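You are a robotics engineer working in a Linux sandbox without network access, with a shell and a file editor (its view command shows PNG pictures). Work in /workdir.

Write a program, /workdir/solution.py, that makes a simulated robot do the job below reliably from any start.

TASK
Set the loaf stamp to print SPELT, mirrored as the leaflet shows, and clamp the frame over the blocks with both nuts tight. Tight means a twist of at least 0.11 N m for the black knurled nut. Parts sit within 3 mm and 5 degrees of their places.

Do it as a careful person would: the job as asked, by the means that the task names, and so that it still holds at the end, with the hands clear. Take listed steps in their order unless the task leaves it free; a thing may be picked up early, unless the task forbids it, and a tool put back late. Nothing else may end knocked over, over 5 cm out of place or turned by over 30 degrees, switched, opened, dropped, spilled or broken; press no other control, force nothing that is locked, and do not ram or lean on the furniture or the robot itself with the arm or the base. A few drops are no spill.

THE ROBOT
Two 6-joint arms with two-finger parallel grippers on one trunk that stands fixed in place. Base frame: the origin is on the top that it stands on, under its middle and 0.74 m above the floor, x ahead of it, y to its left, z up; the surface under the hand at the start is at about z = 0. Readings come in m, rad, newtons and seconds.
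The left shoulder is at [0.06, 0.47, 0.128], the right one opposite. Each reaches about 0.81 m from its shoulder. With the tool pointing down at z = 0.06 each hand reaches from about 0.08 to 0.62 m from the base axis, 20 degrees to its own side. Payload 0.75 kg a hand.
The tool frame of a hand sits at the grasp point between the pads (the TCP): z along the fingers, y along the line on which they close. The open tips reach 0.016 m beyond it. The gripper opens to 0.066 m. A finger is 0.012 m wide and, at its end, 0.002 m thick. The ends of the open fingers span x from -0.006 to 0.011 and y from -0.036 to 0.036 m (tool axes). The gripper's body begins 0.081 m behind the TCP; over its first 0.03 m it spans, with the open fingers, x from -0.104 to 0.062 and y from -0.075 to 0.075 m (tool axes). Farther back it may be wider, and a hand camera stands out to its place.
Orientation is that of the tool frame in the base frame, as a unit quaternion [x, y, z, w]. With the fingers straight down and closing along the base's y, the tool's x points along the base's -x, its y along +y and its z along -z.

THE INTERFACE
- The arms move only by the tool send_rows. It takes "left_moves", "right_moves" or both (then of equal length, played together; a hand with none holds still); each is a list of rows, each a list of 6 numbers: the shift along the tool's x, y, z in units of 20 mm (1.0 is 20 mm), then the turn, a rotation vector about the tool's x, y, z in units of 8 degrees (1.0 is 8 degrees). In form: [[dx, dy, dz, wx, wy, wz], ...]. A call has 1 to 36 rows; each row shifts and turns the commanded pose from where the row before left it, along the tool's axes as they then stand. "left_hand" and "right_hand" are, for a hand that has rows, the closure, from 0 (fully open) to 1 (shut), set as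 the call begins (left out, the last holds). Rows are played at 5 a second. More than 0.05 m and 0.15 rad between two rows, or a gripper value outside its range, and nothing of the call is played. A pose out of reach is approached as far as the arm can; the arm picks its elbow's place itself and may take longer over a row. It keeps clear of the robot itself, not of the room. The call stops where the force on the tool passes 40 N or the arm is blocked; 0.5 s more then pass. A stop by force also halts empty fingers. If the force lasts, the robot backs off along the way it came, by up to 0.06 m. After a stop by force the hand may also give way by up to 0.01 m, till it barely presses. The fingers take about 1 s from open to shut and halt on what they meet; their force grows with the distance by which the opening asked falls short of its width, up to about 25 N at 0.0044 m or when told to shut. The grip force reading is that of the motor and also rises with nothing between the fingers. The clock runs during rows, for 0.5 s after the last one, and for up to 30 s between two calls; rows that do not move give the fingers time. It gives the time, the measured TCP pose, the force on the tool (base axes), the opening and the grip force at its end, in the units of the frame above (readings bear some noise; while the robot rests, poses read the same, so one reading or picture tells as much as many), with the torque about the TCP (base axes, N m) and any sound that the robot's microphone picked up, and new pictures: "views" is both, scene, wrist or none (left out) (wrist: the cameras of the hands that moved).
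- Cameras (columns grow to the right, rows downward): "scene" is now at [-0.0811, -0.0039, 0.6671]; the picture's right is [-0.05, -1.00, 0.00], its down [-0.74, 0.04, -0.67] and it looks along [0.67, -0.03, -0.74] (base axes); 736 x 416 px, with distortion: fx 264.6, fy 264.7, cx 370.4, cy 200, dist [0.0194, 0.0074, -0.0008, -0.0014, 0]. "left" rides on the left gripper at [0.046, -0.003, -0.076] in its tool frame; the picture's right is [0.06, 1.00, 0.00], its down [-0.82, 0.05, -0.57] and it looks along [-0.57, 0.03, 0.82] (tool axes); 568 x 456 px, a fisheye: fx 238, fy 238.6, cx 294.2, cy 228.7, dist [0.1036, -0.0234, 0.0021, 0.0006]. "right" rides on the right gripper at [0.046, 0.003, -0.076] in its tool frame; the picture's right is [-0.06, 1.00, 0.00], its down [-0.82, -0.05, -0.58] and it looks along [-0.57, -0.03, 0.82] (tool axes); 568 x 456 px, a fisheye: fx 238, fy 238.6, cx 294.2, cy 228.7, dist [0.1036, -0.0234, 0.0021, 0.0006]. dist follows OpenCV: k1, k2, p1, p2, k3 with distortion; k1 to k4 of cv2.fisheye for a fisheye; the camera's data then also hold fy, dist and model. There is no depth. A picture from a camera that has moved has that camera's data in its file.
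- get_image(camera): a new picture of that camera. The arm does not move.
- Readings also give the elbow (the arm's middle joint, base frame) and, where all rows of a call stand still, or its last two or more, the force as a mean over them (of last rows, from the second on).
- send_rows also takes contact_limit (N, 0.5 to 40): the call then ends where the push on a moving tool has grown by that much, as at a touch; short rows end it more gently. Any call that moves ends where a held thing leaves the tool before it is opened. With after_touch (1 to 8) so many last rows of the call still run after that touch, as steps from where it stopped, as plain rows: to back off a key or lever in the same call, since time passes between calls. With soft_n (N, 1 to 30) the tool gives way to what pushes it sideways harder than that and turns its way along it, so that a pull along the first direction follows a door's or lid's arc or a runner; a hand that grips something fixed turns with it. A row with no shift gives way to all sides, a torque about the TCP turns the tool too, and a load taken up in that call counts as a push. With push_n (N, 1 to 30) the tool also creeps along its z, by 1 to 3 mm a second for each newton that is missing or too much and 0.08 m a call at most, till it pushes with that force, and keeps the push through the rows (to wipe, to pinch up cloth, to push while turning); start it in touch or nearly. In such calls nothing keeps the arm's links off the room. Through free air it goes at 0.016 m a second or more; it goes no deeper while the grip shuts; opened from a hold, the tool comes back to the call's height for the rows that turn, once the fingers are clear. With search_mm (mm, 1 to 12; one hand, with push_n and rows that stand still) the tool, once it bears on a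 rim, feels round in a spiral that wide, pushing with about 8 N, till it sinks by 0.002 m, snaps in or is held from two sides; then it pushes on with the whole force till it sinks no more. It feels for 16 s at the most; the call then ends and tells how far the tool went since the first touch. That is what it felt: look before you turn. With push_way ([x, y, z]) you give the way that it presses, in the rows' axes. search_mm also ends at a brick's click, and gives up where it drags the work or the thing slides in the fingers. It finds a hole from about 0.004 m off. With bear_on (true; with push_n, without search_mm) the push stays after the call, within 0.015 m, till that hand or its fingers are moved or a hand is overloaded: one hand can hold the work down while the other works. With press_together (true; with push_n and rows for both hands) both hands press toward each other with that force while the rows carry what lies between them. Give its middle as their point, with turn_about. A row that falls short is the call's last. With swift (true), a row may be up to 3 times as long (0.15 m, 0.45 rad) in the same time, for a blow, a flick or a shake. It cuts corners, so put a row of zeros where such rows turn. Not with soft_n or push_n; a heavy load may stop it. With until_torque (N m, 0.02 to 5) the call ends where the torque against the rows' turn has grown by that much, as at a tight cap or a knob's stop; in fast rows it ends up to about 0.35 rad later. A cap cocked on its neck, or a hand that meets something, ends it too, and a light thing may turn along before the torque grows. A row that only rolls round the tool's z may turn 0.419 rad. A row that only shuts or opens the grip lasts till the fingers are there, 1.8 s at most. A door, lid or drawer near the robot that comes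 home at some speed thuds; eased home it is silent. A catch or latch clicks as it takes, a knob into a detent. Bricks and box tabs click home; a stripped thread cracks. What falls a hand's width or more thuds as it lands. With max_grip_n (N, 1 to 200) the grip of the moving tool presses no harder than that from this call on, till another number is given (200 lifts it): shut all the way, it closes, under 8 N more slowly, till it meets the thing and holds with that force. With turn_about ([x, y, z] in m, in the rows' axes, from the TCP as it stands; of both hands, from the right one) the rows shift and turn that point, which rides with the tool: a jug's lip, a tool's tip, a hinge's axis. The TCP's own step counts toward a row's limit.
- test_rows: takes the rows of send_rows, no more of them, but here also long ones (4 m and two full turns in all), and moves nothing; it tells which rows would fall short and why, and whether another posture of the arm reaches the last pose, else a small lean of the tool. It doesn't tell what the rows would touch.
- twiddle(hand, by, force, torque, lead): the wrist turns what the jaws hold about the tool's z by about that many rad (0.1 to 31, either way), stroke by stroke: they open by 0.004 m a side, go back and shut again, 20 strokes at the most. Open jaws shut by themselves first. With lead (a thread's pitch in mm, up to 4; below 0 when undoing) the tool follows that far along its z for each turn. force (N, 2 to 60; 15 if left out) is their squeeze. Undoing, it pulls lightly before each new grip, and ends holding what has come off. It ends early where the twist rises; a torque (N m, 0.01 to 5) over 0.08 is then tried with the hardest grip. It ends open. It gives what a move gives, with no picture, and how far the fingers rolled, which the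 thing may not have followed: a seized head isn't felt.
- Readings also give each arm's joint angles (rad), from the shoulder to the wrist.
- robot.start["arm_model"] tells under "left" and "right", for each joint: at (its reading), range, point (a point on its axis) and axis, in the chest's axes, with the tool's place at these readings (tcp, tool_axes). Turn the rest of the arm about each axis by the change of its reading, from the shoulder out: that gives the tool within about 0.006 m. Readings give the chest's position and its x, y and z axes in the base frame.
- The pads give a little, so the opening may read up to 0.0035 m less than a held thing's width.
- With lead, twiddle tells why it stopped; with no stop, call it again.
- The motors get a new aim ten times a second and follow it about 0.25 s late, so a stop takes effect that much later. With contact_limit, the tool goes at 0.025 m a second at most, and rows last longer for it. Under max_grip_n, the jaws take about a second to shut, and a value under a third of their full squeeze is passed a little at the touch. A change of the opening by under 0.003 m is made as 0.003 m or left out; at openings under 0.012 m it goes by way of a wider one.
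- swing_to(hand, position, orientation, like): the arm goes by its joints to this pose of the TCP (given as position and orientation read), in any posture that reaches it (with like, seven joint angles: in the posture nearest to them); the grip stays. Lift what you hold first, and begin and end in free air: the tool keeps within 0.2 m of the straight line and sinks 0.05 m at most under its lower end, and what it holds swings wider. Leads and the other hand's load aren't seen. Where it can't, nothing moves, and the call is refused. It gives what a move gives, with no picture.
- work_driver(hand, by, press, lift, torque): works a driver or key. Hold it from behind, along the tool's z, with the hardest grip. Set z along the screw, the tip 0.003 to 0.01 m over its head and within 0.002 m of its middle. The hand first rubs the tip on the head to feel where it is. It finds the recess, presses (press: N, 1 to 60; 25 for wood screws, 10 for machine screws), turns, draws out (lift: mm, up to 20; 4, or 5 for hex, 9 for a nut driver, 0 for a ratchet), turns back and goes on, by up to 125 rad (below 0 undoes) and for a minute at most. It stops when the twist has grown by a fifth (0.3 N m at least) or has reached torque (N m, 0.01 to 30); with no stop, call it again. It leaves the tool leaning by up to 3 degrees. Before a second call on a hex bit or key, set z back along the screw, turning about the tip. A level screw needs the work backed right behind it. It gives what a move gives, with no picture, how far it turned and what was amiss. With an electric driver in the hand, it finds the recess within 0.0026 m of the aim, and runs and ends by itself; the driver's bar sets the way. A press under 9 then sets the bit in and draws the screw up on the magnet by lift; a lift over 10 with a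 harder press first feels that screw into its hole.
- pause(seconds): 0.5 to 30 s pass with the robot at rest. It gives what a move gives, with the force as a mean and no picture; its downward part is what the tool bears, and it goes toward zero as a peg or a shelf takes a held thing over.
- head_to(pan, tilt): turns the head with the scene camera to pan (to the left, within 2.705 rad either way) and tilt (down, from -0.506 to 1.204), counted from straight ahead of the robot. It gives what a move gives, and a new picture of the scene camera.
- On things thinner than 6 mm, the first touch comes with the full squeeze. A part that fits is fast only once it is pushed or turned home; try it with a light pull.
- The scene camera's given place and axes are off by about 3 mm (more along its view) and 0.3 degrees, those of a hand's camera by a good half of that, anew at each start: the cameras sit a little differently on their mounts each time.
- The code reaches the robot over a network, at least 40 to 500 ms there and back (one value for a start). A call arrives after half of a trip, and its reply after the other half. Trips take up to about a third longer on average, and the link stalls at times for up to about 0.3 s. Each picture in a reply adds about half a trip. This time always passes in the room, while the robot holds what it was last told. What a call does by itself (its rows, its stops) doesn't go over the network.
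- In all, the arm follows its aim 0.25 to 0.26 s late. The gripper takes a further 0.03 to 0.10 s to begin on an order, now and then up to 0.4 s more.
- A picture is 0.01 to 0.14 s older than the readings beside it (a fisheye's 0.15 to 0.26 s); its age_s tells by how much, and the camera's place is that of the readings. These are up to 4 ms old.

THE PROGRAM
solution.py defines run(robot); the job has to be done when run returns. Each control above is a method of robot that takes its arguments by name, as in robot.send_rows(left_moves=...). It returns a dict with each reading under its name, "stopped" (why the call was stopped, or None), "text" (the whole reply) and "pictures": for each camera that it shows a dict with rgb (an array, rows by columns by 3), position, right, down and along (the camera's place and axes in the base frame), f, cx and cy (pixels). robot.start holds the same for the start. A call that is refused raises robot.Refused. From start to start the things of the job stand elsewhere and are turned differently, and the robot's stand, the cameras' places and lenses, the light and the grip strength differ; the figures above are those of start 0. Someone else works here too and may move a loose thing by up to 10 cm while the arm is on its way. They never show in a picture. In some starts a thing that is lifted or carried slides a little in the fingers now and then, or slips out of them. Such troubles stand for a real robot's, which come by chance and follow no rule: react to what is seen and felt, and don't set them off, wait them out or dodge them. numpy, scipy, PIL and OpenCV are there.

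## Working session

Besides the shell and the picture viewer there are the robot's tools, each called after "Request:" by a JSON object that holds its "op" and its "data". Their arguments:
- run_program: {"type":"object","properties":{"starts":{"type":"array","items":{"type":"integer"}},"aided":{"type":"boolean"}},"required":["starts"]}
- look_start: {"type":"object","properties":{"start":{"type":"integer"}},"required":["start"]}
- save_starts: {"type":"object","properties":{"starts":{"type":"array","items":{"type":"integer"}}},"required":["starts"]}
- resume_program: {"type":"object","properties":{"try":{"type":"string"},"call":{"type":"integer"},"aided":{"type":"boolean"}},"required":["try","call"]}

Start 0 reads:
t: 0.0
left_position: [0.3291, 0.1309, 0.233]
left_orientation: [0.0, 1.0, 0.005, -0.004]
left_contact_force: [-0.2, -0.9, 0.7]
left_ft_torque: [0.01, 0.0, -0.01]
left_width: 0.0661
left_finger_force: 0.0
left_joint angles: [0.899, 0.269, 0.0, 1.197, 0.002, 1.688, 0.899]
left_elbow: [0.1452, 0.3629, 0.401]
right_position: [0.3244, -0.1429, 0.2335]
right_orientation: [-0.002, 1.0, -0.004, -0.004]
right_contact_force: [0.0, -0.8, 0.4]
right_ft_torque: [-0.02, 0.02, -0.03]
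right_width: 0.0661
right_finger_force: 0.0
right_joint angles: [0.89, 0.222, 0.0, 1.265, 0.0, 1.667, 0.888]
right_elbow: [0.1379, -0.374, 0.4079]
chest position: [-0.0, 0.0001, 0.128]
chest axes: [[1.0, 0.0004, 0.0], [-0.0004, 1.0, 0.0], [0.0, 0.0, 1.0]]
head pan, tilt: [-0.049, 0.834]
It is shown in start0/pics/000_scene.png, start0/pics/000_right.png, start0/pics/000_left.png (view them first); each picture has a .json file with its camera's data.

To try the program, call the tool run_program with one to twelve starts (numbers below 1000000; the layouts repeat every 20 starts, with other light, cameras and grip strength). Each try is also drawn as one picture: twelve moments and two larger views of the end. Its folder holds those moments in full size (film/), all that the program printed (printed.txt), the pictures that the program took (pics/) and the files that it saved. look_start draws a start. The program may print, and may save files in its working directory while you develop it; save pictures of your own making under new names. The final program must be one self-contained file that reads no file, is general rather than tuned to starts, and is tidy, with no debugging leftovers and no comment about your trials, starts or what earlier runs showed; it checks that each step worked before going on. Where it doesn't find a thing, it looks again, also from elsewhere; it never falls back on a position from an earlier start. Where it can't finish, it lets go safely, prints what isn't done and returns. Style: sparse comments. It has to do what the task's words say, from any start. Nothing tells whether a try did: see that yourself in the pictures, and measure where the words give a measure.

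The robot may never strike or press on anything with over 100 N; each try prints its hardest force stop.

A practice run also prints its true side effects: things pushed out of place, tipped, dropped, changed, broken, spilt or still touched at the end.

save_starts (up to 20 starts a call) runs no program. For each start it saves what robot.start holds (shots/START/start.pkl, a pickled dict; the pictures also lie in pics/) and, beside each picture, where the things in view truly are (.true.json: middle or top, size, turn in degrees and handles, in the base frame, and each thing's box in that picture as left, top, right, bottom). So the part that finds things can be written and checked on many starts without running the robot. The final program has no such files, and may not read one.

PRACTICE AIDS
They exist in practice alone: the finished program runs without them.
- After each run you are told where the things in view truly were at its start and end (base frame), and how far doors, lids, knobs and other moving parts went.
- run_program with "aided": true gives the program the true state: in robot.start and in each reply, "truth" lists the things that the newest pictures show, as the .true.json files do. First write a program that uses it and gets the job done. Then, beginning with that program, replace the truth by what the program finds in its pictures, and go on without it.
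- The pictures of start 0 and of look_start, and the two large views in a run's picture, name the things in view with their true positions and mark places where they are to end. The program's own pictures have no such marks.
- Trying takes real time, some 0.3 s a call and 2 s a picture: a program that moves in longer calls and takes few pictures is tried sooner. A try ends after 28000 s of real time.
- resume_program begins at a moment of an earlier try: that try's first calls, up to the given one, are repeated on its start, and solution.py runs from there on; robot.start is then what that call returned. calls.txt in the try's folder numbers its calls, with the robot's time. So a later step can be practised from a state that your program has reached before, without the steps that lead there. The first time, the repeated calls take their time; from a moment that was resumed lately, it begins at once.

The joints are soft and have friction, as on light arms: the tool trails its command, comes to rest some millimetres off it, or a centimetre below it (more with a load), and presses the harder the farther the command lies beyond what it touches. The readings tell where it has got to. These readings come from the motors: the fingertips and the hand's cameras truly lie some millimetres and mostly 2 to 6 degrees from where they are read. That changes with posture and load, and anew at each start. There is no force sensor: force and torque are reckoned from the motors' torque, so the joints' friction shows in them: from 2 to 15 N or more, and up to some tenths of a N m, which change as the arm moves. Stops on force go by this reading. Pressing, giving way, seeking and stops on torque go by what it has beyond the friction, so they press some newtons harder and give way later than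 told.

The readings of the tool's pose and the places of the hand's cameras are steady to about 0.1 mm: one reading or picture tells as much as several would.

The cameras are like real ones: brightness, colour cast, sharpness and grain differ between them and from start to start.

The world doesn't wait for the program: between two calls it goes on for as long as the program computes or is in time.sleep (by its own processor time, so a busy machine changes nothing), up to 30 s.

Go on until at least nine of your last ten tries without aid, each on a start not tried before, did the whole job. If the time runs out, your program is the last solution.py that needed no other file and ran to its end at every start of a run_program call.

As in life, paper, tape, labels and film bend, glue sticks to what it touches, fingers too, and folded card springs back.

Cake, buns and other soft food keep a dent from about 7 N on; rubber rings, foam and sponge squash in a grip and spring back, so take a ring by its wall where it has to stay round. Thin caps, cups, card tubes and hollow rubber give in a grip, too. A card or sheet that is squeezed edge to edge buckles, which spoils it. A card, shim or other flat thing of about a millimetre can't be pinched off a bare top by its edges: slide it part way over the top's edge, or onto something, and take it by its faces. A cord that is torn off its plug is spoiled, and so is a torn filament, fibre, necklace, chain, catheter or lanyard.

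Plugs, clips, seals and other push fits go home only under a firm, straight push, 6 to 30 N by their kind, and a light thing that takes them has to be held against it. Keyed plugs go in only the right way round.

```bash
cd /workdir && ls -laR . | head -50 && cat start0/pics/*.json
```

```text
.:
total 16
drwxr-xr-x  4 agent agent 4096 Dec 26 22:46 .
drwxr-xr-x 22 root  root  4096 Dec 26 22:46 ..
drwxr-xr-x  2 agent agent 4096 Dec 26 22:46 pics
drwxr-xr-x  3 agent agent 4096 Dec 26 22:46 start0

./pics:
total 8
drwxr-xr-x 2 agent agent 4096 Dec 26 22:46 .
drwxr-xr-x 4 agent agent 4096 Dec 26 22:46 ..

./start0:
total 12
drwxr-xr-x 3 agent agent 4096 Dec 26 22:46 .
drwxr-xr-x 4 agent agent 4096 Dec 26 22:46 ..
drwxr-xr-x 2 agent agent 4096 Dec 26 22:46 pics

./start0/pics:
total 1064
drwxr-xr-x 2 agent agent   4096 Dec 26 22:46 .
drwxr-xr-x 3 agent agent   4096 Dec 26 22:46 ..
-rw-r--r-- 1 agent agent    274 Jan  1  1970 000_left.json
-rw-r--r-- 1 agent agent 304687 Jan  1  1970 000_left.png
-rw-r--r-- 1 agent agent    276 Jan  1  1970 000_right.json
-rw-r--r-- 1 agent agent 297454 Jan  1  1970 000_right.png
-rw-r--r-- 1 agent agent    279 Jan  1  1970 000_scene.json
-rw-r--r-- 1 agent agent 460689 Jan  1  1970 000_scene.png
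{"position": [0.2832, 0.1273, 0.3093], "right": [-0.0594, 0.9981, 0.0115], "down": [0.8217, 0.0423, 0.5683], "along": [0.5668, 0.0432, -0.8227], "f": 238.0, "cx": 294.2, "cy": 228.7, "fy": 238.6, "dist": [0.1036, -0.0234, 0.0021, 0.0006], "model": "fisheye", "age_s": 0.168}{"position": [0.2785, -0.1395, 0.3088], "right": [0.0575, 0.9983, -0.0077], "down": [0.8207, -0.0429, 0.5697], "along": [0.5685, -0.039, -0.8218], "f": 238.0, "cx": 294.2, "cy": 228.7, "fy": 238.6, "dist": [0.1036, -0.0234, 0.0021, 0.0006], "model": "fisheye", "age_s": 0.186}{"position": [-0.0811, -0.0039, 0.6671], "right": [-0.0485, -0.9988, 0.0], "down": [-0.7404, 0.036, -0.6712], "along": [0.6704, -0.0325, -0.7413], "f": 264.6, "cx": 370.4, "cy": 200.0, "fy": 264.7, "dist": [0.0194, 0.0074, -0.0008, -0.0014, 0], "model": "radial", "age_s": 0.078}
```

View /workdir/start0/pics/000_scene.png

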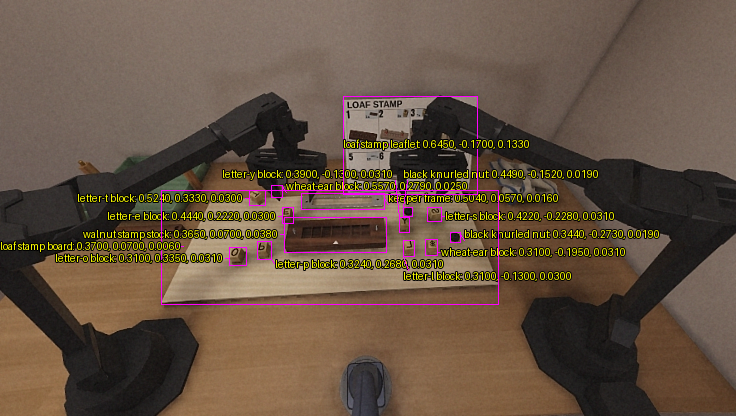

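View /workdir/start0/pics/000_right.png

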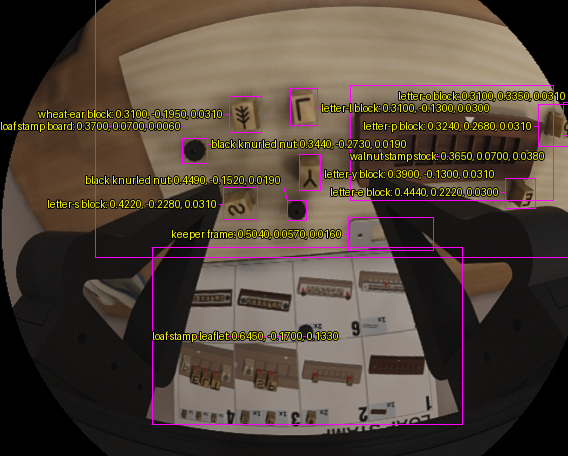

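View /workdir/start0/pics/000_left.png

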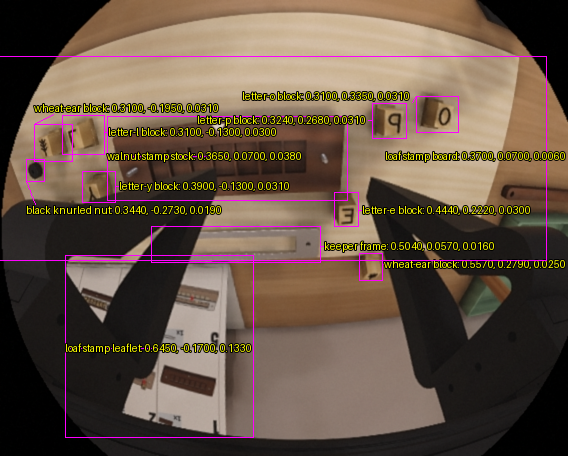

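Request:
{"op": "save_starts", "data": {"starts": [0,1,2,3,4,5,6,7,8,9,10,11,12,13,14,15,16,17,18,19]}}

```text
shots/0: start.pkl, pics/000_scene.true.json, pics/000_right.true.json, pics/000_left.true.json
shots/1: start.pkl, pics/000_scene.true.json, pics/000_right.true.json, pics/000_left.true.json
shots/2: start.pkl, pics/000_scene.true.json, pics/000_right.true.json, pics/000_left.true.json
shots/3: start.pkl, pics/000_scene.true.json, pics/000_right.true.json, pics/000_left.true.json
shots/4: start.pkl, pics/000_scene.true.json, pics/000_right.true.json, pics/000_left.true.json
shots/5: start.pkl, pics/000_scene.true.json, pics/000_right.true.json, pics/000_left.true.json
shots/6: start.pkl, pics/000_scene.true.json, pics/000_right.true.json, pics/000_left.true.json
shots/7: start.pkl, pics/000_scene.true.json, pics/000_right.true.json, pics/000_left.true.json
shots/8: start.pkl, pics/000_scene.true.json, pics/000_right.true.json, pics/000_left.true.json
shots/9: start.pkl, pics/000_scene.true.json, pics/000_right.true.json, pics/000_left.true.json
shots/10: start.pkl, pics/000_scene.true.json, pics/000_right.true.json, pics/000_left.true.json
shots/11: start.pkl, pics/000_scene.true.json, pics/000_right.true.json, pics/000_left.true.json
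shots/12: start.pkl, pics/000_scene.true.json, pics/000_right.true.json, pics/000_left.true.json
shots/13: start.pkl, pics/000_scene.true.json, pics/000_right.true.json, pics/000_left.true.json
shots/14: start.pkl, pics/000_scene.true.json, pics/000_right.true.json, pics/000_left.true.json
shots/15: start.pkl, pics/000_scene.true.json, pics/000_right.true.json, pics/000_left.true.json
shots/16: start.pkl, pics/000_scene.true.json, pics/000_right.true.json, pics/000_left.true.json
shots/17: start.pkl, pics/000_scene.true.json, pics/000_right.true.json, pics/000_left.true.json
shots/18: start.pkl, pics/000_scene.true.json, pics/000_right.true.json, pics/000_left.true.json
shots/19: start.pkl, pics/000_scene.true.json, pics/000_right.true.json, pics/000_left.true.json
```

Request:
{"op": "look_start", "data": {"start": 1}}

```text
t: 0.0
left_position: [0.3336, 0.1197, 0.2326]
left_orientation: [0.001, 1.0, 0.005, -0.004]
left_contact_force: [-0.2, -0.8, -0.3]
left_ft_torque: [0.01, 0.0, 0.01]
left_width: 0.066
left_finger_force: 0.1
left_joint angles: [0.908, 0.316, 0.0, 1.131, 0.0, 1.709, 0.906]
left_elbow: [0.1519, 0.3521, 0.395]
right_position: [0.3187, -0.1543, 0.2328]
right_orientation: [0.0, 1.0, -0.005, -0.003]
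right_contact_force: [0.1, 0.4, 1.3]
right_ft_torque: [0.01, -0.03, -0.03]
right_width: 0.066
right_finger_force: 0.1
right_joint angles: [0.885, 0.178, 0.0, 1.326, 0.0, 1.651, 0.883]
right_elbow: [0.131, -0.384, 0.4131]
chest position: [0.0001, -0.0001, 0.1282]
chest axes: [[1.0, 0.0, 0.0], [0.0, 1.0, 0.0], [0.0, 0.0, 1.0]]
head pan, tilt: [0.384, 0.829]
pictures: runs/002_start1/pics/000_scene.png, runs/002_start1/pics/000_right.png, runs/002_start1/pics/000_left.png
```

```bash
cd /workdir && ls -R shots/0 runs; cat shots/0/pics/000_scene.true.json; echo; python3 -c "
import pickle
d=pickle.load(open('shots/0/start.pkl','rb'))
for k,v in d.items():
    if k=='pictures':
        for c,p in v.items(): print(c,{a:(b.shape if hasattr(b,'shape') and b.ndim>1 else b) for a,b in p.items()})
    else: print(k,':',v)
"; nproc; free -g; python3 --version; pip list 2>/dev/null
```

```text
runs:
002_start1

runs/002_start1:
pics

runs/002_start1/pics:
000_left.json
000_left.png
000_right.json
000_right.png
000_scene.json
000_scene.png

shots/0:
pics
start.pkl

shots/0/pics:
000_left.json
000_left.png
000_left.true.json
000_right.json
000_right.png
000_right.true.json
000_scene.json
000_scene.png
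000_scene.true.json
{"time_s": 0.0, "things": [{"name": "walnut stamp stock", "centre": [0.365, 0.07, 0.038], "size": [0.28, 0.09, 0.052], "yaw": -90.0, "tilt": 0, "foot_top_z": [0.012, 0.064], "box": [284, 217, 386, 252]}, {"name": "letter-p block", "centre": [0.324, 0.268, 0.031], "size": [0.024, 0.038, 0.038], "yaw": 93.0, "tilt": 0, "foot_top_z": [0.012, 0.05], "box": [257, 241, 271, 259]}, {"name": "wheat-ear block", "centre": [0.557, 0.279, 0.025], "size": [0.024, 0.038, 0.038], "yaw": 88.0, "tilt": 26, "foot_top_z": [-0.001, 0.05], "box": [271, 185, 282, 197]}, {"name": "letter-t block", "centre": [0.524, 0.333, 0.03], "size": [0.024, 0.038, 0.037], "yaw": 144.0, "tilt": 0, "foot_top_z": [0.012, 0.049], "box": [249, 190, 265, 205]}, {"name": "letter-l block", "centre": [0.31, -0.13, 0.03], "size": [0.024, 0.038, 0.037], "yaw": -88.0, "tilt": 0, "foot_top_z": [0.012, 0.049], "box": [403, 240, 414, 256]}, {"name": "wheat-ear block", "centre": [0.31, -0.195, 0.031], "size": [0.024, 0.038, 0.038], "yaw": 88.0, "tilt": 0, "foot_top_z": [0.012, 0.05], "box": [425, 239, 437, 255]}, {"name": "letter-s block", "centre": [0.422, -0.228, 0.031], "size": [0.024, 0.038, 0.038], "yaw": 9.0, "tilt": 0, "foot_top_z": [0.012, 0.05], "box": [427, 207, 441, 221]}, {"name": "letter-e block", "centre": [0.444, 0.222, 0.03], "size": [0.024, 0.038, 0.037], "yaw": 93.0, "tilt": 0, "foot_top_z": [0.012, 0.049], "box": [282, 207, 293, 223]}, {"name": "keeper frame", "centre": [0.504, 0.057, 0.016], "size": [0.266, 0.054, 0.008], "yaw": -91.0, "tilt": 0, "foot_top_z": [0.012, 0.02], "box": [301, 193, 384, 209]}, {"name": "black knurled nut", "centre": [0.344, -0.273, 0.019], "size": [0.027, 0.027, 0.013], "yaw": -132.0, "tilt": 0, "foot_top_z": [0.012, 0.025], "box": [450, 232, 460, 242]},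 {"name": "black knurled nut", "centre": [0.449, -0.152, 0.019], "size": [0.027, 0.027, 0.013], "yaw": 109.0, "tilt": 0, "foot_top_z": [0.012, 0.025], "box": [403, 207, 412, 216]}, {"name": "letter-y block", "centre": [0.39, -0.13, 0.031], "size": [0.024, 0.038, 0.038], "yaw": -94.0, "tilt": 0, "foot_top_z": [0.012, 0.05], "box": [399, 217, 409, 232]}, {"name": "loaf stamp board", "centre": [0.37, 0.07, 0.006], "size": [0.84, 0.34, 0.012], "yaw": -90.0, "tilt": 0, "foot_top_z": [0.0, 0.012], "box": [161, 190, 498, 304]}, {"name": "letter-o block", "centre": [0.31, 0.335, 0.031], "size": [0.024, 0.038, 0.037], "yaw": -93.0, "tilt": 0, "foot_top_z": [0.012, 0.049], "box": [229, 247, 246, 265]}, {"name": "loaf stamp leaflet", "centre": [0.645, -0.17, 0.133], "size": [0.42, 0.193, 0.265], "yaw": -90.0, "tilt": 0, "foot_top_z": [0.0, 0.265], "box": [343, 96, 477, 194]}]}
stopped : None
text : t: 0.0
left_position: [0.3291, 0.1309, 0.233]
left_orientation: [0.0, 1.0, 0.005, -0.004]
left_contact_force: [-0.2, -0.9, 0.7]
left_ft_torque: [0.01, 0.0, -0.01]
left_width: 0.0661
left_finger_force: 0.0
left_joint angles: [0.899, 0.269, 0.0, 1.197, 0.002, 1.688, 0.899]
left_elbow: [0.1452, 0.3629, 0.401]
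right_position: [0.3244, -0.1429, 0.2335]
right_orientation: [-0.002, 1.0, -0.004, -0.004]
right_contact_force: [0.0, -0.8, 0.4]
right_ft_torque: [-0.02, 0.02, -0.03]
right_width: 0.0661
right_finger_force: 0.0
right_joint angles: [0.89, 0.222, 0.0, 1.265, 0.0, 1.667, 0.888]
right_elbow: [0.1379, -0.374, 0.4079]
chest position: [-0.0, 0.0001, 0.128]
chest axes: [[1.0, 0.0004, 0.0], [-0.0004, 1.0, 0.0], [0.0, 0.0, 1.0]]
head pan, tilt: [-0.049, 0.834]
t : 0.0
left_position : [0.3291, 0.1309, 0.233]
left_orientation : [0.0, 1.0, 0.005, -0.004]
left_contact_force : [-0.2, -0.9, 0.7]
left_ft_torque : [0.01, 0.0, -0.01]
left_width : 0.0661
left_finger_force : 0.0
left_joint angles : [0.899, 0.269, 0.0, 1.197, 0.002, 1.688, 0.899]
left_elbow : [0.1452, 0.3629, 0.401]
right_position : [0.3244, -0.1429, 0.2335]
right_orientation : [-0.002, 1.0, -0.004, -0.004]
right_contact_force : [0.0, -0.8, 0.4]
right_ft_torque : [-0.02, 0.02, -0.03]
right_width : 0.0661
right_finger_force : 0.0
right_joint angles : [0.89, 0.222, 0.0, 1.265, 0.0, 1.667, 0.888]
right_elbow : [0.1379, -0.374, 0.4079]
chest position : [-0.0, 0.0001, 0.128]
chest axes : [[1.0, 0.0004, 0.0], [-0.0004, 1.0, 0.0], [0.0, 0.0, 1.0]]
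head pan, tilt : [-0.049, 0.834]
scene {'position': array([-0.0811, -0.0039,  0.6671]), 'right': array([-0.0485, -0.9988,  0.    ]), 'down': array([-0.7404,  0.036 , -0.6712]), 'along': array([ 0.6704, -0.0325, -0.7413]), 'f': 264.6, 'cx': 370.4, 'cy': 200.0, 'fy': 264.7, 'dist': array([ 0.0194,  0.0074, -0.0008, -0.0014,  0.    ]), 'model': 'radial', 'age_s': 0.078, 'rgb': (416, 736, 3)}
right {'position': array([ 0.2785, -0.1395,  0.3088]), 'right': array([ 0.0575,  0.9983, -0.0077]), 'down': array([ 0.8207, -0.0429,  0.5697]), 'along': array([ 0.5685, -0.039 , -0.8218]), 'f': 238.0, 'cx': 294.2, 'cy': 228.7, 'fy': 238.6, 'dist': array([ 0.1036, -0.0234,  0.0021,  0.0006]), 'model': 'fisheye', 'age_s': 0.186, 'rgb': (456, 568, 3)}
left {'position': array([0.2832, 0.1273, 0.3093]), 'right': array([-0.0594,  0.9981,  0.0115]), 'down': array([0.8217, 0.0423, 0.5683]), 'along': array([ 0.5668,  0.0432, -0.8227]), 'f': 238.0, 'cx': 294.2, 'cy': 228.7, 'fy': 238.6, 'dist': array([ 0.1036, -0.0234,  0.0021,  0.0006]), 'model': 'fisheye', 'age_s': 0.168, 'rgb': (456, 568, 3)}
arm_model : {'left': {'at': [0.89972, 0.26913, 0.0, 1.19764, 0.00122, 1.68861, 0.89884], 'range': [[-3.05433, 3.05433], [-1.81514, 1.22173], [0.0, 0.0], [0.03491, 3.10669], [-3.05433, 3.05433], [-1.8326, 2.19911], [-3.05433, 3.05433]], 'point': [[0.06, 0.47, -0.048], [0.06, 0.47, 0.0], [0.06, 0.47, 0.0], [0.1453, 0.3626, 0.2734], [0.269, 0.2068, 0.2941], [0.3309, 0.1289, 0.3045], [0.3299, 0.13, 0.1998]], 'axis': [[0.0, 0.0, -1.0], [0.7831, 0.6219, 0.0], [0.0, 0.0, 0.0], [0.7831, 0.6219, 0.0], [-0.6185, 0.7789, -0.1037], [0.7832, 0.6218, -0.0012], [0.0096, -0.0101, 0.9999]], 'slides': [False, False, False, False, False, False, False], 'tcp': [0.329, 0.1309, 0.1048], 'tool_axes': [[-1.0, 0.0001, 0.0088], [0.0002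, 0.9999, 0.0101], [-0.0088, 0.0101, -0.9999]]}, 'right': {'at': [0.89082, 0.22131, 0.0, 1.26554, 0.00035, 1.66609, 0.88785], 'range': [[-3.05433, 3.05433], [-1.81514, 1.22173], [0.0, 0.0], [0.03491, 3.10669], [-3.05433, 3.05433], [-1.8326, 2.19911], [-3.05433, 3.05433]], 'point': [[0.06, -0.47, -0.048], [0.06, -0.47, 0.0], [0.06, -0.47, 0.0], [0.1379, -0.3736, 0.2797], [0.2632, -0.2187, 0.2964], [0.3259, -0.1412, 0.3048], [0.3251, -0.1421, 0.2001]], 'axis': [[0.0, 0.0, 1.0], [-0.7776, 0.6287, 0.0], [0.0, 0.0, 0.0], [-0.7776, 0.6287, 0.0], [0.6265, 0.7749, 0.084], [-0.7776, 0.6287, 0.0004], [-0.0073, -0.0085, -0.9999]], 'slides': [False, False, False, False, False, False, False], 'tcp': [0.3245, -0.1429, 0.1051], 'tool_axes': [[-1.0, -0.0023, 0.0066], [-0.0023, 1.0, -0.0085], [-0.0065, -0.0085, -0.9999]]}}
2
               total        used        free      shared  buff/cache   available
Mem:               3           0           3           0           0           3
Swap:              0           0           0
Python 3.13.15
```

View /workdir/runs/002_start1/pics/000_scene.png

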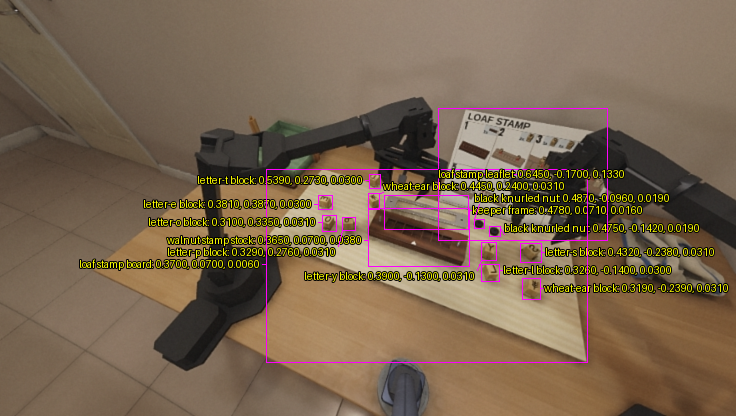

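```bash
cd /workdir && python3 -c "
import json,glob
for s in range(20):
    th={}
    allt=[]
    for c in ['scene','left','right']:
        for t in json.load(open(f'shots/{s}/pics/000_{c}.true.json'))['things']:
            k=(t['name'],tuple(t['centre']))
            th[k]=t
    print('---',s)
    for k in sorted(th):
        t=th[k]; print('  %-22s'%t['name'],t['centre'],t['yaw'],t['tilt'],t['size'] if s==0 else '', {a:b for a,b in t.items() if a not in ('name','centre','yaw','tilt','size','box','foot_top_z')} or '')
"
```

```text
--- 0
  black knurled nut      [0.344, -0.273, 0.019] -132.0 0 [0.027, 0.027, 0.013] 
  black knurled nut      [0.449, -0.152, 0.019] 109.0 0 [0.027, 0.027, 0.013] 
  keeper frame           [0.504, 0.057, 0.016] -91.0 0 [0.266, 0.054, 0.008] 
  letter-e block         [0.444, 0.222, 0.03] 93.0 0 [0.024, 0.038, 0.037] 
  letter-l block         [0.31, -0.13, 0.03] -88.0 0 [0.024, 0.038, 0.037] 
  letter-o block         [0.31, 0.335, 0.031] -93.0 0 [0.024, 0.038, 0.037] 
  letter-p block         [0.324, 0.268, 0.031] 93.0 0 [0.024, 0.038, 0.038] 
  letter-s block         [0.422, -0.228, 0.031] 9.0 0 [0.024, 0.038, 0.038] 
  letter-t block         [0.524, 0.333, 0.03] 144.0 0 [0.024, 0.038, 0.037] 
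  letter-y block         [0.39, -0.13, 0.031] -94.0 0 [0.024, 0.038, 0.038] 
  loaf stamp board       [0.37, 0.07, 0.006] -90.0 0 [0.84, 0.34, 0.012] 
  loaf stamp leaflet     [0.645, -0.17, 0.133] -90.0 0 [0.42, 0.193, 0.265] 
  walnut stamp stock     [0.365, 0.07, 0.038] -90.0 0 [0.28, 0.09, 0.052] 
  wheat-ear block        [0.31, -0.195, 0.031] 88.0 0 [0.024, 0.038, 0.038] 
  wheat-ear block        [0.557, 0.279, 0.025] 88.0 26 [0.024, 0.038, 0.038] 
--- 1
  black knurled nut      [0.475, -0.142, 0.019] -90.0 0  
  black knurled nut      [0.487, -0.096, 0.019] -172.0 0  
  keeper frame           [0.478, 0.071, 0.016] 92.0 0  
  letter-e block         [0.381, 0.387, 0.03] 3.0 0  
  letter-l block         [0.326, -0.14, 0.03] -66.0 0  
  letter-o block         [0.31, 0.335, 0.031] -93.0 0  
  letter-p block         [0.329, 0.276, 0.031] 24.0 0  
  letter-s block         [0.432, -0.238, 0.031] -38.0 0  
  letter-t block         [0.539, 0.273, 0.03] 81.0 0  
  letter-y block         [0.39, -0.13, 0.031] -94.0 0  
  loaf stamp board       [0.37, 0.07, 0.006] -90.0 0  
  loaf stamp leaflet     [0.645, -0.17, 0.133] -90.0 0  
  walnut stamp stock     [0.365, 0.07, 0.038] -90.0 0  
  wheat-ear block        [0.319, -0.239, 0.031] -97.0 0  
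  wheat-ear block        [0.445, 0.24, 0.031] -41.0 0  
--- 2
  black knurled nut      [0.417, -0.191, 0.019] 134.0 0  
  black knurled nut      [0.439, -0.079, 0.019] 12.0 0  
  keeper frame           [0.479, 0.092, 0.016] -103.0 0  
  letter-e block         [0.353, 0.414, 0.03] 174.0 0  
  letter-l block         [0.31, -0.13, 0.03] -88.0 0  
  letter-o block         [0.31, 0.335, 0.031] -93.0 0  
  letter-p block         [0.31, 0.27, 0.031] -90.0 0  
  letter-s block         [0.402, -0.256, 0.031] 96.0 0  
  letter-t block         [0.442, 0.352, 0.03] -73.0 0  
  letter-y block         [0.39, -0.13, 0.031] -94.0 0  
  loaf stamp board       [0.37, 0.07, 0.006] -90.0 0  
  loaf stamp leaflet     [0.645, -0.17, 0.133] -90.0 0  
  walnut stamp stock     [0.365, 0.07, 0.038] -90.0 0  
  wheat-ear block        [0.309, -0.284, 0.031] 131.0 0  
  wheat-ear block        [0.516, 0.365, 0.031] -67.0 0  
--- 3
  black knurled nut      [0.363, -0.185, 0.019] 114.0 0  
  black knurled nut      [0.518, -0.273, 0.019] -9.0 0  
  keeper frame           [0.49, 0.136, 0.016] 96.0 0  
  letter-e block         [0.441, 0.315, 0.03] 84.0 0  
  letter-l block         [0.31, -0.13, 0.03] -88.0 0  
  letter-o block         [0.31, 0.335, 0.031] -93.0 0  
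  letter-p block         [0.31, 0.27, 0.031] -90.0 0  
  letter-s block         [0.418, -0.295, 0.031] -25.0 0  
  letter-t block         [0.404, 0.363, 0.03] 76.0 0  
  letter-y block         [0.39, -0.13, 0.031] -94.0 0  
  loaf stamp board       [0.37, 0.07, 0.006] -90.0 0  
  loaf stamp leaflet     [0.645, -0.17, 0.133] -90.0 0  
  walnut stamp stock     [0.365, 0.07, 0.038] -90.0 0  
  wheat-ear block        [0.318, -0.242, 0.031] 170.0 0  
  wheat-ear block        [0.398, 0.241, 0.031] 85.0 0  
--- 4
  black knurled nut      [0.395, -0.288, 0.019] -7.0 0  
  black knurled nut      [0.454, -0.227, 0.019] 170.0 0  
  keeper frame           [0.485, 0.04, 0.016] -90.0 0  
  letter-e block         [0.381, 0.249, 0.03] -78.0 0  
  letter-l block         [0.326, -0.201, 0.03] 178.0 0  
  letter-o block         [0.31, 0.335, 0.031] -93.0 0  
  letter-p block         [0.31, 0.27, 0.031] -90.0 0  
  letter-s block         [0.418, -0.177, 0.031] -67.0 0  
  letter-t block         [0.377, 0.369, 0.03] -97.0 0  
  letter-y block         [0.39, -0.13, 0.031] -94.0 0  
  loaf stamp board       [0.37, 0.07, 0.006] -90.0 0  
  loaf stamp leaflet     [0.647, -0.153, 0.133] -90.0 0  
  walnut stamp stock     [0.365, 0.07, 0.038] -90.0 0  
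  wheat-ear block        [0.308, -0.258, 0.031] 105.0 0  
  wheat-ear block        [0.493, 0.353, 0.031] -4.0 0  
--- 5
  black knurled nut      [0.469, -0.202, 0.019] -16.0 0  
  black knurled nut      [0.5, -0.108, 0.019] -90.0 0  
  keeper frame           [0.485, 0.14, 0.016] -90.0 0  
  letter-e block         [0.431, 0.382, 0.03] -146.0 0  
  letter-l block         [0.31, -0.03, 0.03] -88.0 0  
  letter-o block         [0.31, 0.435, 0.031] -93.0 0  
  letter-p block         [0.31, 0.37, 0.031] -90.0 0  
  letter-s block         [0.354, -0.186, 0.031] -105.0 0  
  letter-t block         [0.429, 0.442, 0.03] 162.0 0  
  letter-y block         [0.39, -0.03, 0.031] -94.0 0  
  loaf stamp board       [0.37, 0.17, 0.006] -90.0 0  
  loaf stamp leaflet     [0.649, -0.045, 0.133] -90.0 0  
  walnut stamp stock     [0.365, 0.17, 0.038] -90.0 0  
  wheat-ear block        [0.324, -0.084, 0.031] -8.0 0  
  wheat-ear block        [0.528, 0.308, 0.031] -90.0 0  
--- 6
  black knurled nut      [0.411, -0.299, 0.019] -116.0 0  
  black knurled nut      [0.508, -0.173, 0.019] 171.0 0  
  keeper frame           [0.485, 0.04, 0.016] -90.0 0  
  letter-e block         [0.527, 0.219, 0.03] 177.0 0  
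  letter-l block         [0.31, -0.13, 0.03] -88.0 0  
  letter-o block         [0.31, 0.335, 0.031] -93.0 0  
  letter-p block         [0.31, 0.27, 0.031] -90.0 0  
  letter-s block         [0.368, -0.204, 0.031] -132.0 0  
  letter-t block         [0.523, 0.341, 0.03] -166.0 0  
  letter-y block         [0.39, -0.13, 0.031] -94.0 0  
  loaf stamp board       [0.37, 0.07, 0.006] -90.0 0  
  loaf stamp leaflet     [0.645, -0.17, 0.133] -90.0 0  
  walnut stamp stock     [0.365, 0.07, 0.038] -90.0 0  
  wheat-ear block        [0.323, -0.261, 0.031] -143.0 0  
  wheat-ear block        [0.474, 0.215, 0.031] 45.0 0  
--- 7
  black knurled nut      [0.385, -0.277, 0.019] 148.0 0  
  black knurled nut      [0.44, -0.292, 0.019] 97.0 0  
  keeper frame           [0.485, 0.04, 0.016] -90.0 0  
  letter-e block         [0.483, 0.381, 0.03] -140.0 0  
  letter-l block         [0.31, -0.13, 0.03] -88.0 0  
  letter-o block         [0.31, 0.335, 0.031] -93.0 0  
  letter-p block         [0.31, 0.27, 0.031] -90.0 0  
  letter-s block         [0.443, -0.189, 0.031] -27.0 0  
  letter-t block         [0.509, 0.287, 0.03] 122.0 0  
  letter-y block         [0.39, -0.13, 0.031] -94.0 0  
  loaf stamp board       [0.37, 0.07, 0.006] -90.0 0  
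  loaf stamp leaflet     [0.648, -0.171, 0.133] -90.0 0  
  walnut stamp stock     [0.365, 0.07, 0.038] -90.0 0  
  wheat-ear block        [0.329, -0.198, 0.031] -169.0 0  
  wheat-ear block        [0.435, 0.246, 0.031] -168.0 0  
--- 8
  black knurled nut      [0.402, -0.226, 0.019] 73.0 0  
  black knurled nut      [0.497, -0.089, 0.019] -176.0 0  
  keeper frame           [0.478, 0.129, 0.016] 84.0 0  
  letter-e block         [0.382, 0.442, 0.03] -114.0 0  
  letter-l block         [0.31, -0.08, 0.03] -88.0 0  
  letter-o block         [0.31, 0.385, 0.031] -93.0 0  
  letter-p block         [0.322, 0.296, 0.031] 78.0 0  
  letter-s block         [0.492, -0.194, 0.031] 44.0 0  
  letter-t block         [0.448, 0.303, 0.03] 118.0 0  
  letter-y block         [0.39, -0.08, 0.031] -94.0 0  
  loaf stamp board       [0.37, 0.12, 0.006] -90.0 0  
  loaf stamp leaflet     [0.646, -0.108, 0.133] -90.0 0  
  walnut stamp stock     [0.365, 0.12, 0.038] -90.0 0  
  wheat-ear block        [0.322, -0.234, 0.031] 132.0 0  
  wheat-ear block        [0.511, 0.344, 0.031] -21.0 0  
--- 9
  black knurled nut      [0.403, -0.184, 0.019] -55.0 0  
  black knurled nut      [0.514, -0.229, 0.019] 148.0 0  
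  keeper frame           [0.485, 0.04, 0.016] -90.0 0  
  letter-e block         [0.38, 0.393, 0.03] -17.0 0  
  letter-l block         [0.31, -0.13, 0.03] -88.0 0  
  letter-o block         [0.31, 0.335, 0.031] -93.0 0  
  letter-p block         [0.31, 0.27, 0.031] -90.0 0  
  letter-s block         [0.359, -0.262, 0.031] -168.0 0  
  letter-t block         [0.524, 0.261, 0.03] 21.0 0  
  letter-y block         [0.39, -0.13, 0.031] -94.0 0  
  loaf stamp board       [0.37, 0.07, 0.006] -90.0 0  
  loaf stamp leaflet     [0.645, -0.17, 0.133] -90.0 0  
  walnut stamp stock     [0.365, 0.07, 0.038] -90.0 0  
  wheat-ear block        [0.313, -0.286, 0.031] -164.0 0  
  wheat-ear block        [0.434, 0.254, 0.031] 155.0 0  
--- 10
  black knurled nut      [0.423, -0.239, 0.019] -67.0 0  
  black knurled nut      [0.493, -0.294, 0.019] 129.0 0  
  keeper frame           [0.485, 0.04, 0.016] -90.0 0  
  letter-e block         [0.498, 0.204, 0.03] 73.0 0  
  letter-l block         [0.31, -0.13, 0.03] -88.0 0  
  letter-o block         [0.31, 0.335, 0.031] -93.0 0  
  letter-p block         [0.31, 0.27, 0.031] -90.0 0  
  letter-s block         [0.474, -0.23, 0.031] -175.0 0  
  letter-t block         [0.447, 0.338, 0.03] 173.0 0  
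  letter-y block         [0.39, -0.13, 0.031] -94.0 0  
  loaf stamp board       [0.37, 0.07, 0.006] -90.0 0  
  loaf stamp leaflet     [0.645, -0.17, 0.133] -90.0 0  
  walnut stamp stock     [0.366, 0.061, 0.038] -90.0 0  
  wheat-ear block        [0.31, -0.195, 0.031] 88.0 0  
  wheat-ear block        [0.536, 0.296, 0.031] -95.0 0  
--- 11
  black knurled nut      [0.441, -0.196, 0.019] -11.0 0  
  black knurled nut      [0.47, -0.271, 0.019] 93.0 0  
  keeper frame           [0.485, 0.04, 0.016] -90.0 0  
  letter-e block         [0.464, 0.388, 0.03] -46.0 0  
  letter-l block         [0.327, -0.284, 0.03] 39.0 0  
  letter-o block         [0.31, 0.335, 0.031] -93.0 0  
  letter-p block         [0.31, 0.27, 0.031] -90.0 0  
  letter-s block         [0.362, -0.168, 0.031] 90.0 0  
  letter-t block         [0.58, 0.231, 0.017] -98.0 100  
  letter-y block         [0.39, -0.13, 0.031] -94.0 0  
  loaf stamp board       [0.37, 0.07, 0.006] -90.0 0  
  loaf stamp leaflet     [0.645, -0.17, 0.133] -90.0 0  
  walnut stamp stock     [0.365, 0.07, 0.038] -90.0 0  
  wheat-ear block        [0.325, -0.113, 0.031] 39.0 0  
  wheat-ear block        [0.379, 0.397, 0.031] 178.0 0  
--- 12
  black knurled nut      [0.436, -0.28, 0.019] -91.0 0  
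  black knurled nut      [0.496, -0.263, 0.019] -72.0 0  
  keeper frame           [0.485, 0.04, 0.016] -90.0 0  
  letter-e block         [0.347, 0.419, 0.03] -157.0 0  
  letter-l block         [0.306, -0.094, 0.03] 0.0 0  
  letter-o block         [0.31, 0.335, 0.031] -93.0 0  
  letter-p block         [0.31, 0.27, 0.031] -90.0 0  
  letter-s block         [0.5, -0.139, 0.031] 115.0 0  
  letter-t block         [0.511, 0.22, 0.03] -1.0 0  
  letter-y block         [0.39, -0.13, 0.031] -94.0 0  
  loaf stamp board       [0.37, 0.07, 0.006] -90.0 0  
  loaf stamp leaflet     [0.645, -0.17, 0.133] -90.0 0  
  walnut stamp stock     [0.379, 0.1, 0.038] 92.0 0  
  wheat-ear block        [0.329, -0.274, 0.031] -127.0 0  
  wheat-ear block        [0.464, 0.389, 0.031] 38.0 0  
--- 13
  black knurled nut      [0.419, -0.301, 0.019] 141.0 0  
  black knurled nut      [0.463, -0.128, 0.019] -60.0 0  
  keeper frame           [0.485, 0.04, 0.016] -90.0 0  
  letter-e block         [0.432, 0.333, 0.03] -116.0 0  
  letter-l block         [0.31, -0.142, 0.03] -132.0 0  
  letter-o block         [0.31, 0.335, 0.031] -93.0 0  
  letter-p block         [0.323, 0.247, 0.031] -121.0 0  
  letter-s block         [0.355, -0.271, 0.031] -39.0 0  
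  letter-t block         [0.466, 0.386, 0.03] 88.0 0  
  letter-y block         [0.39, -0.13, 0.031] -94.0 0  
  loaf stamp board       [0.37, 0.07, 0.006] -90.0 0  
  loaf stamp leaflet     [0.645, -0.17, 0.133] -90.0 0  
  walnut stamp stock     [0.365, 0.07, 0.038] -90.0 0  
  wheat-ear block        [0.31, -0.195, 0.031] 88.0 0  
  wheat-ear block        [0.399, 0.397, 0.031] -12.0 0  
--- 14
  black knurled nut      [0.474, -0.064, 0.019] -67.0 0  
  black knurled nut      [0.493, -0.167, 0.019] 165.0 0  
  keeper frame           [0.485, 0.14, 0.016] -90.0 0  
  letter-e block         [0.508, 0.357, 0.03] 98.0 0  
  letter-l block         [0.31, -0.03, 0.03] -88.0 0  
  letter-o block         [0.31, 0.435, 0.031] -93.0 0  
  letter-p block         [0.31, 0.37, 0.031] -90.0 0  
  letter-s block         [0.41, -0.155, 0.031] -101.0 0  
  letter-t block         [0.456, 0.308, 0.03] -16.0 0  
  letter-y block         [0.39, -0.03, 0.031] -94.0 0  
  loaf stamp board       [0.37, 0.17, 0.006] -90.0 0  
  loaf stamp leaflet     [0.645, -0.07, 0.133] -90.0 0  
  walnut stamp stock     [0.33, 0.156, 0.038] 96.0 0  
  wheat-ear block        [0.31, -0.095, 0.031] 88.0 0  
  wheat-ear block        [0.435, 0.378, 0.031] -38.0 0  
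--- 15
  black knurled nut      [0.391, -0.275, 0.019] -3.0 0  
  black knurled nut      [0.454, -0.339, 0.019] 163.0 0  
  dark trug handle       [0.425, 0.59, 0.008] -90.0 0  
  keeper frame           [0.485, -0.06, 0.016] -90.0 0  
  letter-e block         [0.569, 0.217, 0.012] -152.0 90  
  letter-l block         [0.31, -0.23, 0.03] -88.0 0  
  letter-p block         [0.31, 0.17, 0.031] -90.0 0  
  letter-s block         [0.371, -0.365, 0.031] -111.0 0  
  letter-t block         [0.421, 0.201, 0.03] 67.0 0  
  letter-y block         [0.39, -0.23, 0.031] -94.0 0  
  loaf stamp board       [0.37, -0.03, 0.006] -90.0 0  
  loaf stamp leaflet     [0.645, -0.27, 0.133] -90.0 0  
  trug                   [0.591, 0.597, 0.065] -90.0 0  
  walnut stamp stock     [0.365, -0.03, 0.038] -90.0 0  
  wheat-ear block        [0.31, -0.295, 0.031] 88.0 0  
  wheat-ear block        [0.489, 0.28, 0.031] 61.0 0  
--- 16
  black knurled nut      [0.451, -0.173, 0.019] -62.0 0  
  black knurled nut      [0.509, -0.141, 0.019] 37.0 0  
  keeper frame           [0.485, 0.09, 0.016] -90.0 0  
  letter-e block         [0.491, 0.279, 0.03] 16.0 0  
  letter-l block         [0.327, -0.05, 0.03] -91.0 0  
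  letter-o block         [0.31, 0.385, 0.031] -93.0 0  
  letter-p block         [0.31, 0.32, 0.031] -90.0 0  
  letter-s block         [0.366, -0.244, 0.031] 17.0 0  
  letter-t block         [0.392, 0.418, 0.03] 50.0 0  
  letter-y block         [0.39, -0.08, 0.031] -94.0 0  
  loaf stamp board       [0.37, 0.12, 0.006] -90.0 0  
  loaf stamp leaflet     [0.645, -0.12, 0.133] -90.0 0  
  walnut stamp stock     [0.365, 0.12, 0.038] -90.0 0  
  wheat-ear block        [0.31, -0.145, 0.031] 88.0 0  
  wheat-ear block        [0.521, 0.404, 0.031] 136.0 0  
--- 17
  black knurled nut      [0.414, -0.246, 0.019] 53.0 0  
  black knurled nut      [0.509, -0.178, 0.019] 148.0 0  
  keeper frame           [0.485, 0.04, 0.016] -90.0 0  
  letter-e block         [0.45, 0.3, 0.03] 125.0 0  
  letter-l block         [0.31, -0.13, 0.03] -88.0 0  
  letter-o block         [0.31, 0.335, 0.031] -93.0 0  
  letter-p block         [0.31, 0.27, 0.031] -90.0 0  
  letter-s block         [0.458, -0.132, 0.031] -162.0 0  
  letter-t block         [0.37, 0.267, 0.03] 83.0 0  
  letter-y block         [0.39, -0.13, 0.031] -94.0 0  
  loaf stamp board       [0.37, 0.07, 0.006] -90.0 0  
  loaf stamp leaflet     [0.645, -0.17, 0.133] -90.0 0  
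  walnut stamp stock     [0.365, 0.07, 0.038] -90.0 0  
  wheat-ear block        [0.307, -0.256, 0.031] -143.0 0  
  wheat-ear block        [0.536, 0.253, 0.031] 117.0 0  
--- 18
  black knurled nut      [0.365, -0.021, 0.019] -122.0 0  
  black knurled nut      [0.477, -0.134, 0.019] -163.0 0  
  keeper frame           [0.485, 0.09, 0.016] -90.0 0  
  letter-e block         [0.506, 0.303, 0.03] 139.0 0  
  letter-l block         [0.31, -0.08, 0.03] -88.0 0  
  letter-o block         [0.31, 0.385, 0.031] -93.0 0  
  letter-p block         [0.31, 0.32, 0.031] -90.0 0  
  letter-s block         [0.434, -0.251, 0.031] -168.0 0  
  letter-t block         [0.481, 0.434, 0.03] -19.0 0  
  letter-y block         [0.39, -0.08, 0.031] -94.0 0  
  loaf stamp board       [0.37, 0.12, 0.006] -90.0 0  
  loaf stamp leaflet     [0.645, -0.12, 0.133] -90.0 0  
  walnut stamp stock     [0.348, 0.153, 0.038] 92.0 0  
  wheat-ear block        [0.324, -0.147, 0.031] 94.0 0  
  wheat-ear block        [0.443, 0.371, 0.031] 20.0 0  
--- 19
  black knurled nut      [0.401, -0.299, 0.019] -66.0 0  
  black knurled nut      [0.475, -0.207, 0.019] 166.0 0  
  keeper frame           [0.485, 0.04, 0.016] -90.0 0  
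  letter-e block         [0.38, 0.365, 0.03] -4.0 0  
  letter-l block         [0.317, -0.108, 0.03] 65.0 0  
  letter-o block         [0.31, 0.335, 0.031] -93.0 0  
  letter-p block         [0.326, 0.257, 0.031] -163.0 0  
  letter-s block         [0.503, -0.151, 0.031] -94.0 0  
  letter-t block         [0.397, 0.278, 0.03] -113.0 0  
  letter-y block         [0.39, -0.13, 0.031] -94.0 0  
  loaf stamp board       [0.37, 0.07, 0.006] -90.0 0  
  loaf stamp leaflet     [0.645, -0.17, 0.133] -90.0 0  
  walnut stamp stock     [0.365, 0.07, 0.038] -90.0 0  
  wheat-ear block        [0.321, -0.198, 0.031] 104.0 0  
  wheat-ear block        [0.475, 0.372, 0.031] 166.0 0  
```

```bash
cd /workdir && python3 -c "
import cv2,numpy as np,scipy,PIL
print(cv2.__version__,np.__version__,scipy.__version__,PIL.__version__)
ims=[cv2.imread(f'shots/{s}/pics/000_scene.png') for s in range(12)]
print([i.shape for i in ims])
ims=[cv2.resize(i,(640,362)) for i in ims]
cv2.imwrite('pics/scenes.png',np.vstack([np.hstack(ims[i*3:i*3+3]) for i in range(4)]))
im=cv2.imread('shots/0/pics/000_right.png')
cv2.imwrite('pics/r0.png',cv2.resize(cv2.rotate(im,cv2.ROTATE_180),None,fx=2.5,fy=2.5,interpolation=cv2.INTER_CUBIC))
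im=cv2.imread('shots/0/pics/000_left.png')
cv2.imwrite('pics/l0.png',cv2.resize(cv2.rotate(im,cv2.ROTATE_180),None,fx=2.5,fy=2.5,interpolation=cv2.INTER_CUBIC))
"; python3 -c "import torch" ; python3 -c "import sklearn"; python3 -c "import matplotlib"; python3 -c "import mujoco"; which gcc g++
```

```text
4.12.0 2.3.5 1.16.1 12.3.0
[(416, 736, 3), (416, 736, 3), (416, 736, 3), (416, 736, 3), (416, 736, 3), (416, 736, 3), (416, 736, 3), (416, 736, 3), (416, 736, 3), (416, 736, 3), (416, 736, 3), (416, 736, 3)]Traceback (most recent call last):
  File "<string>", line 1, in <module>
    import torch
ModuleNotFoundError: No module named 'torch'
Traceback (most recent call last):
  File "<string>", line 1, in <module>
    import sklearn
ModuleNotFoundError: No module named 'sklearn'
Traceback (most recent call last):
  File "<string>", line 1, in <module>
    import matplotlib
ModuleNotFoundError: No module named 'matplotlib'
which: no gcc in (/usr/local/sbin:/usr/local/bin:/usr/sbin:/usr/bin:/sbin:/bin)
which: no g++ in (/usr/local/sbin:/usr/local/bin:/usr/sbin:/usr/bin:/sbin:/bin)
```

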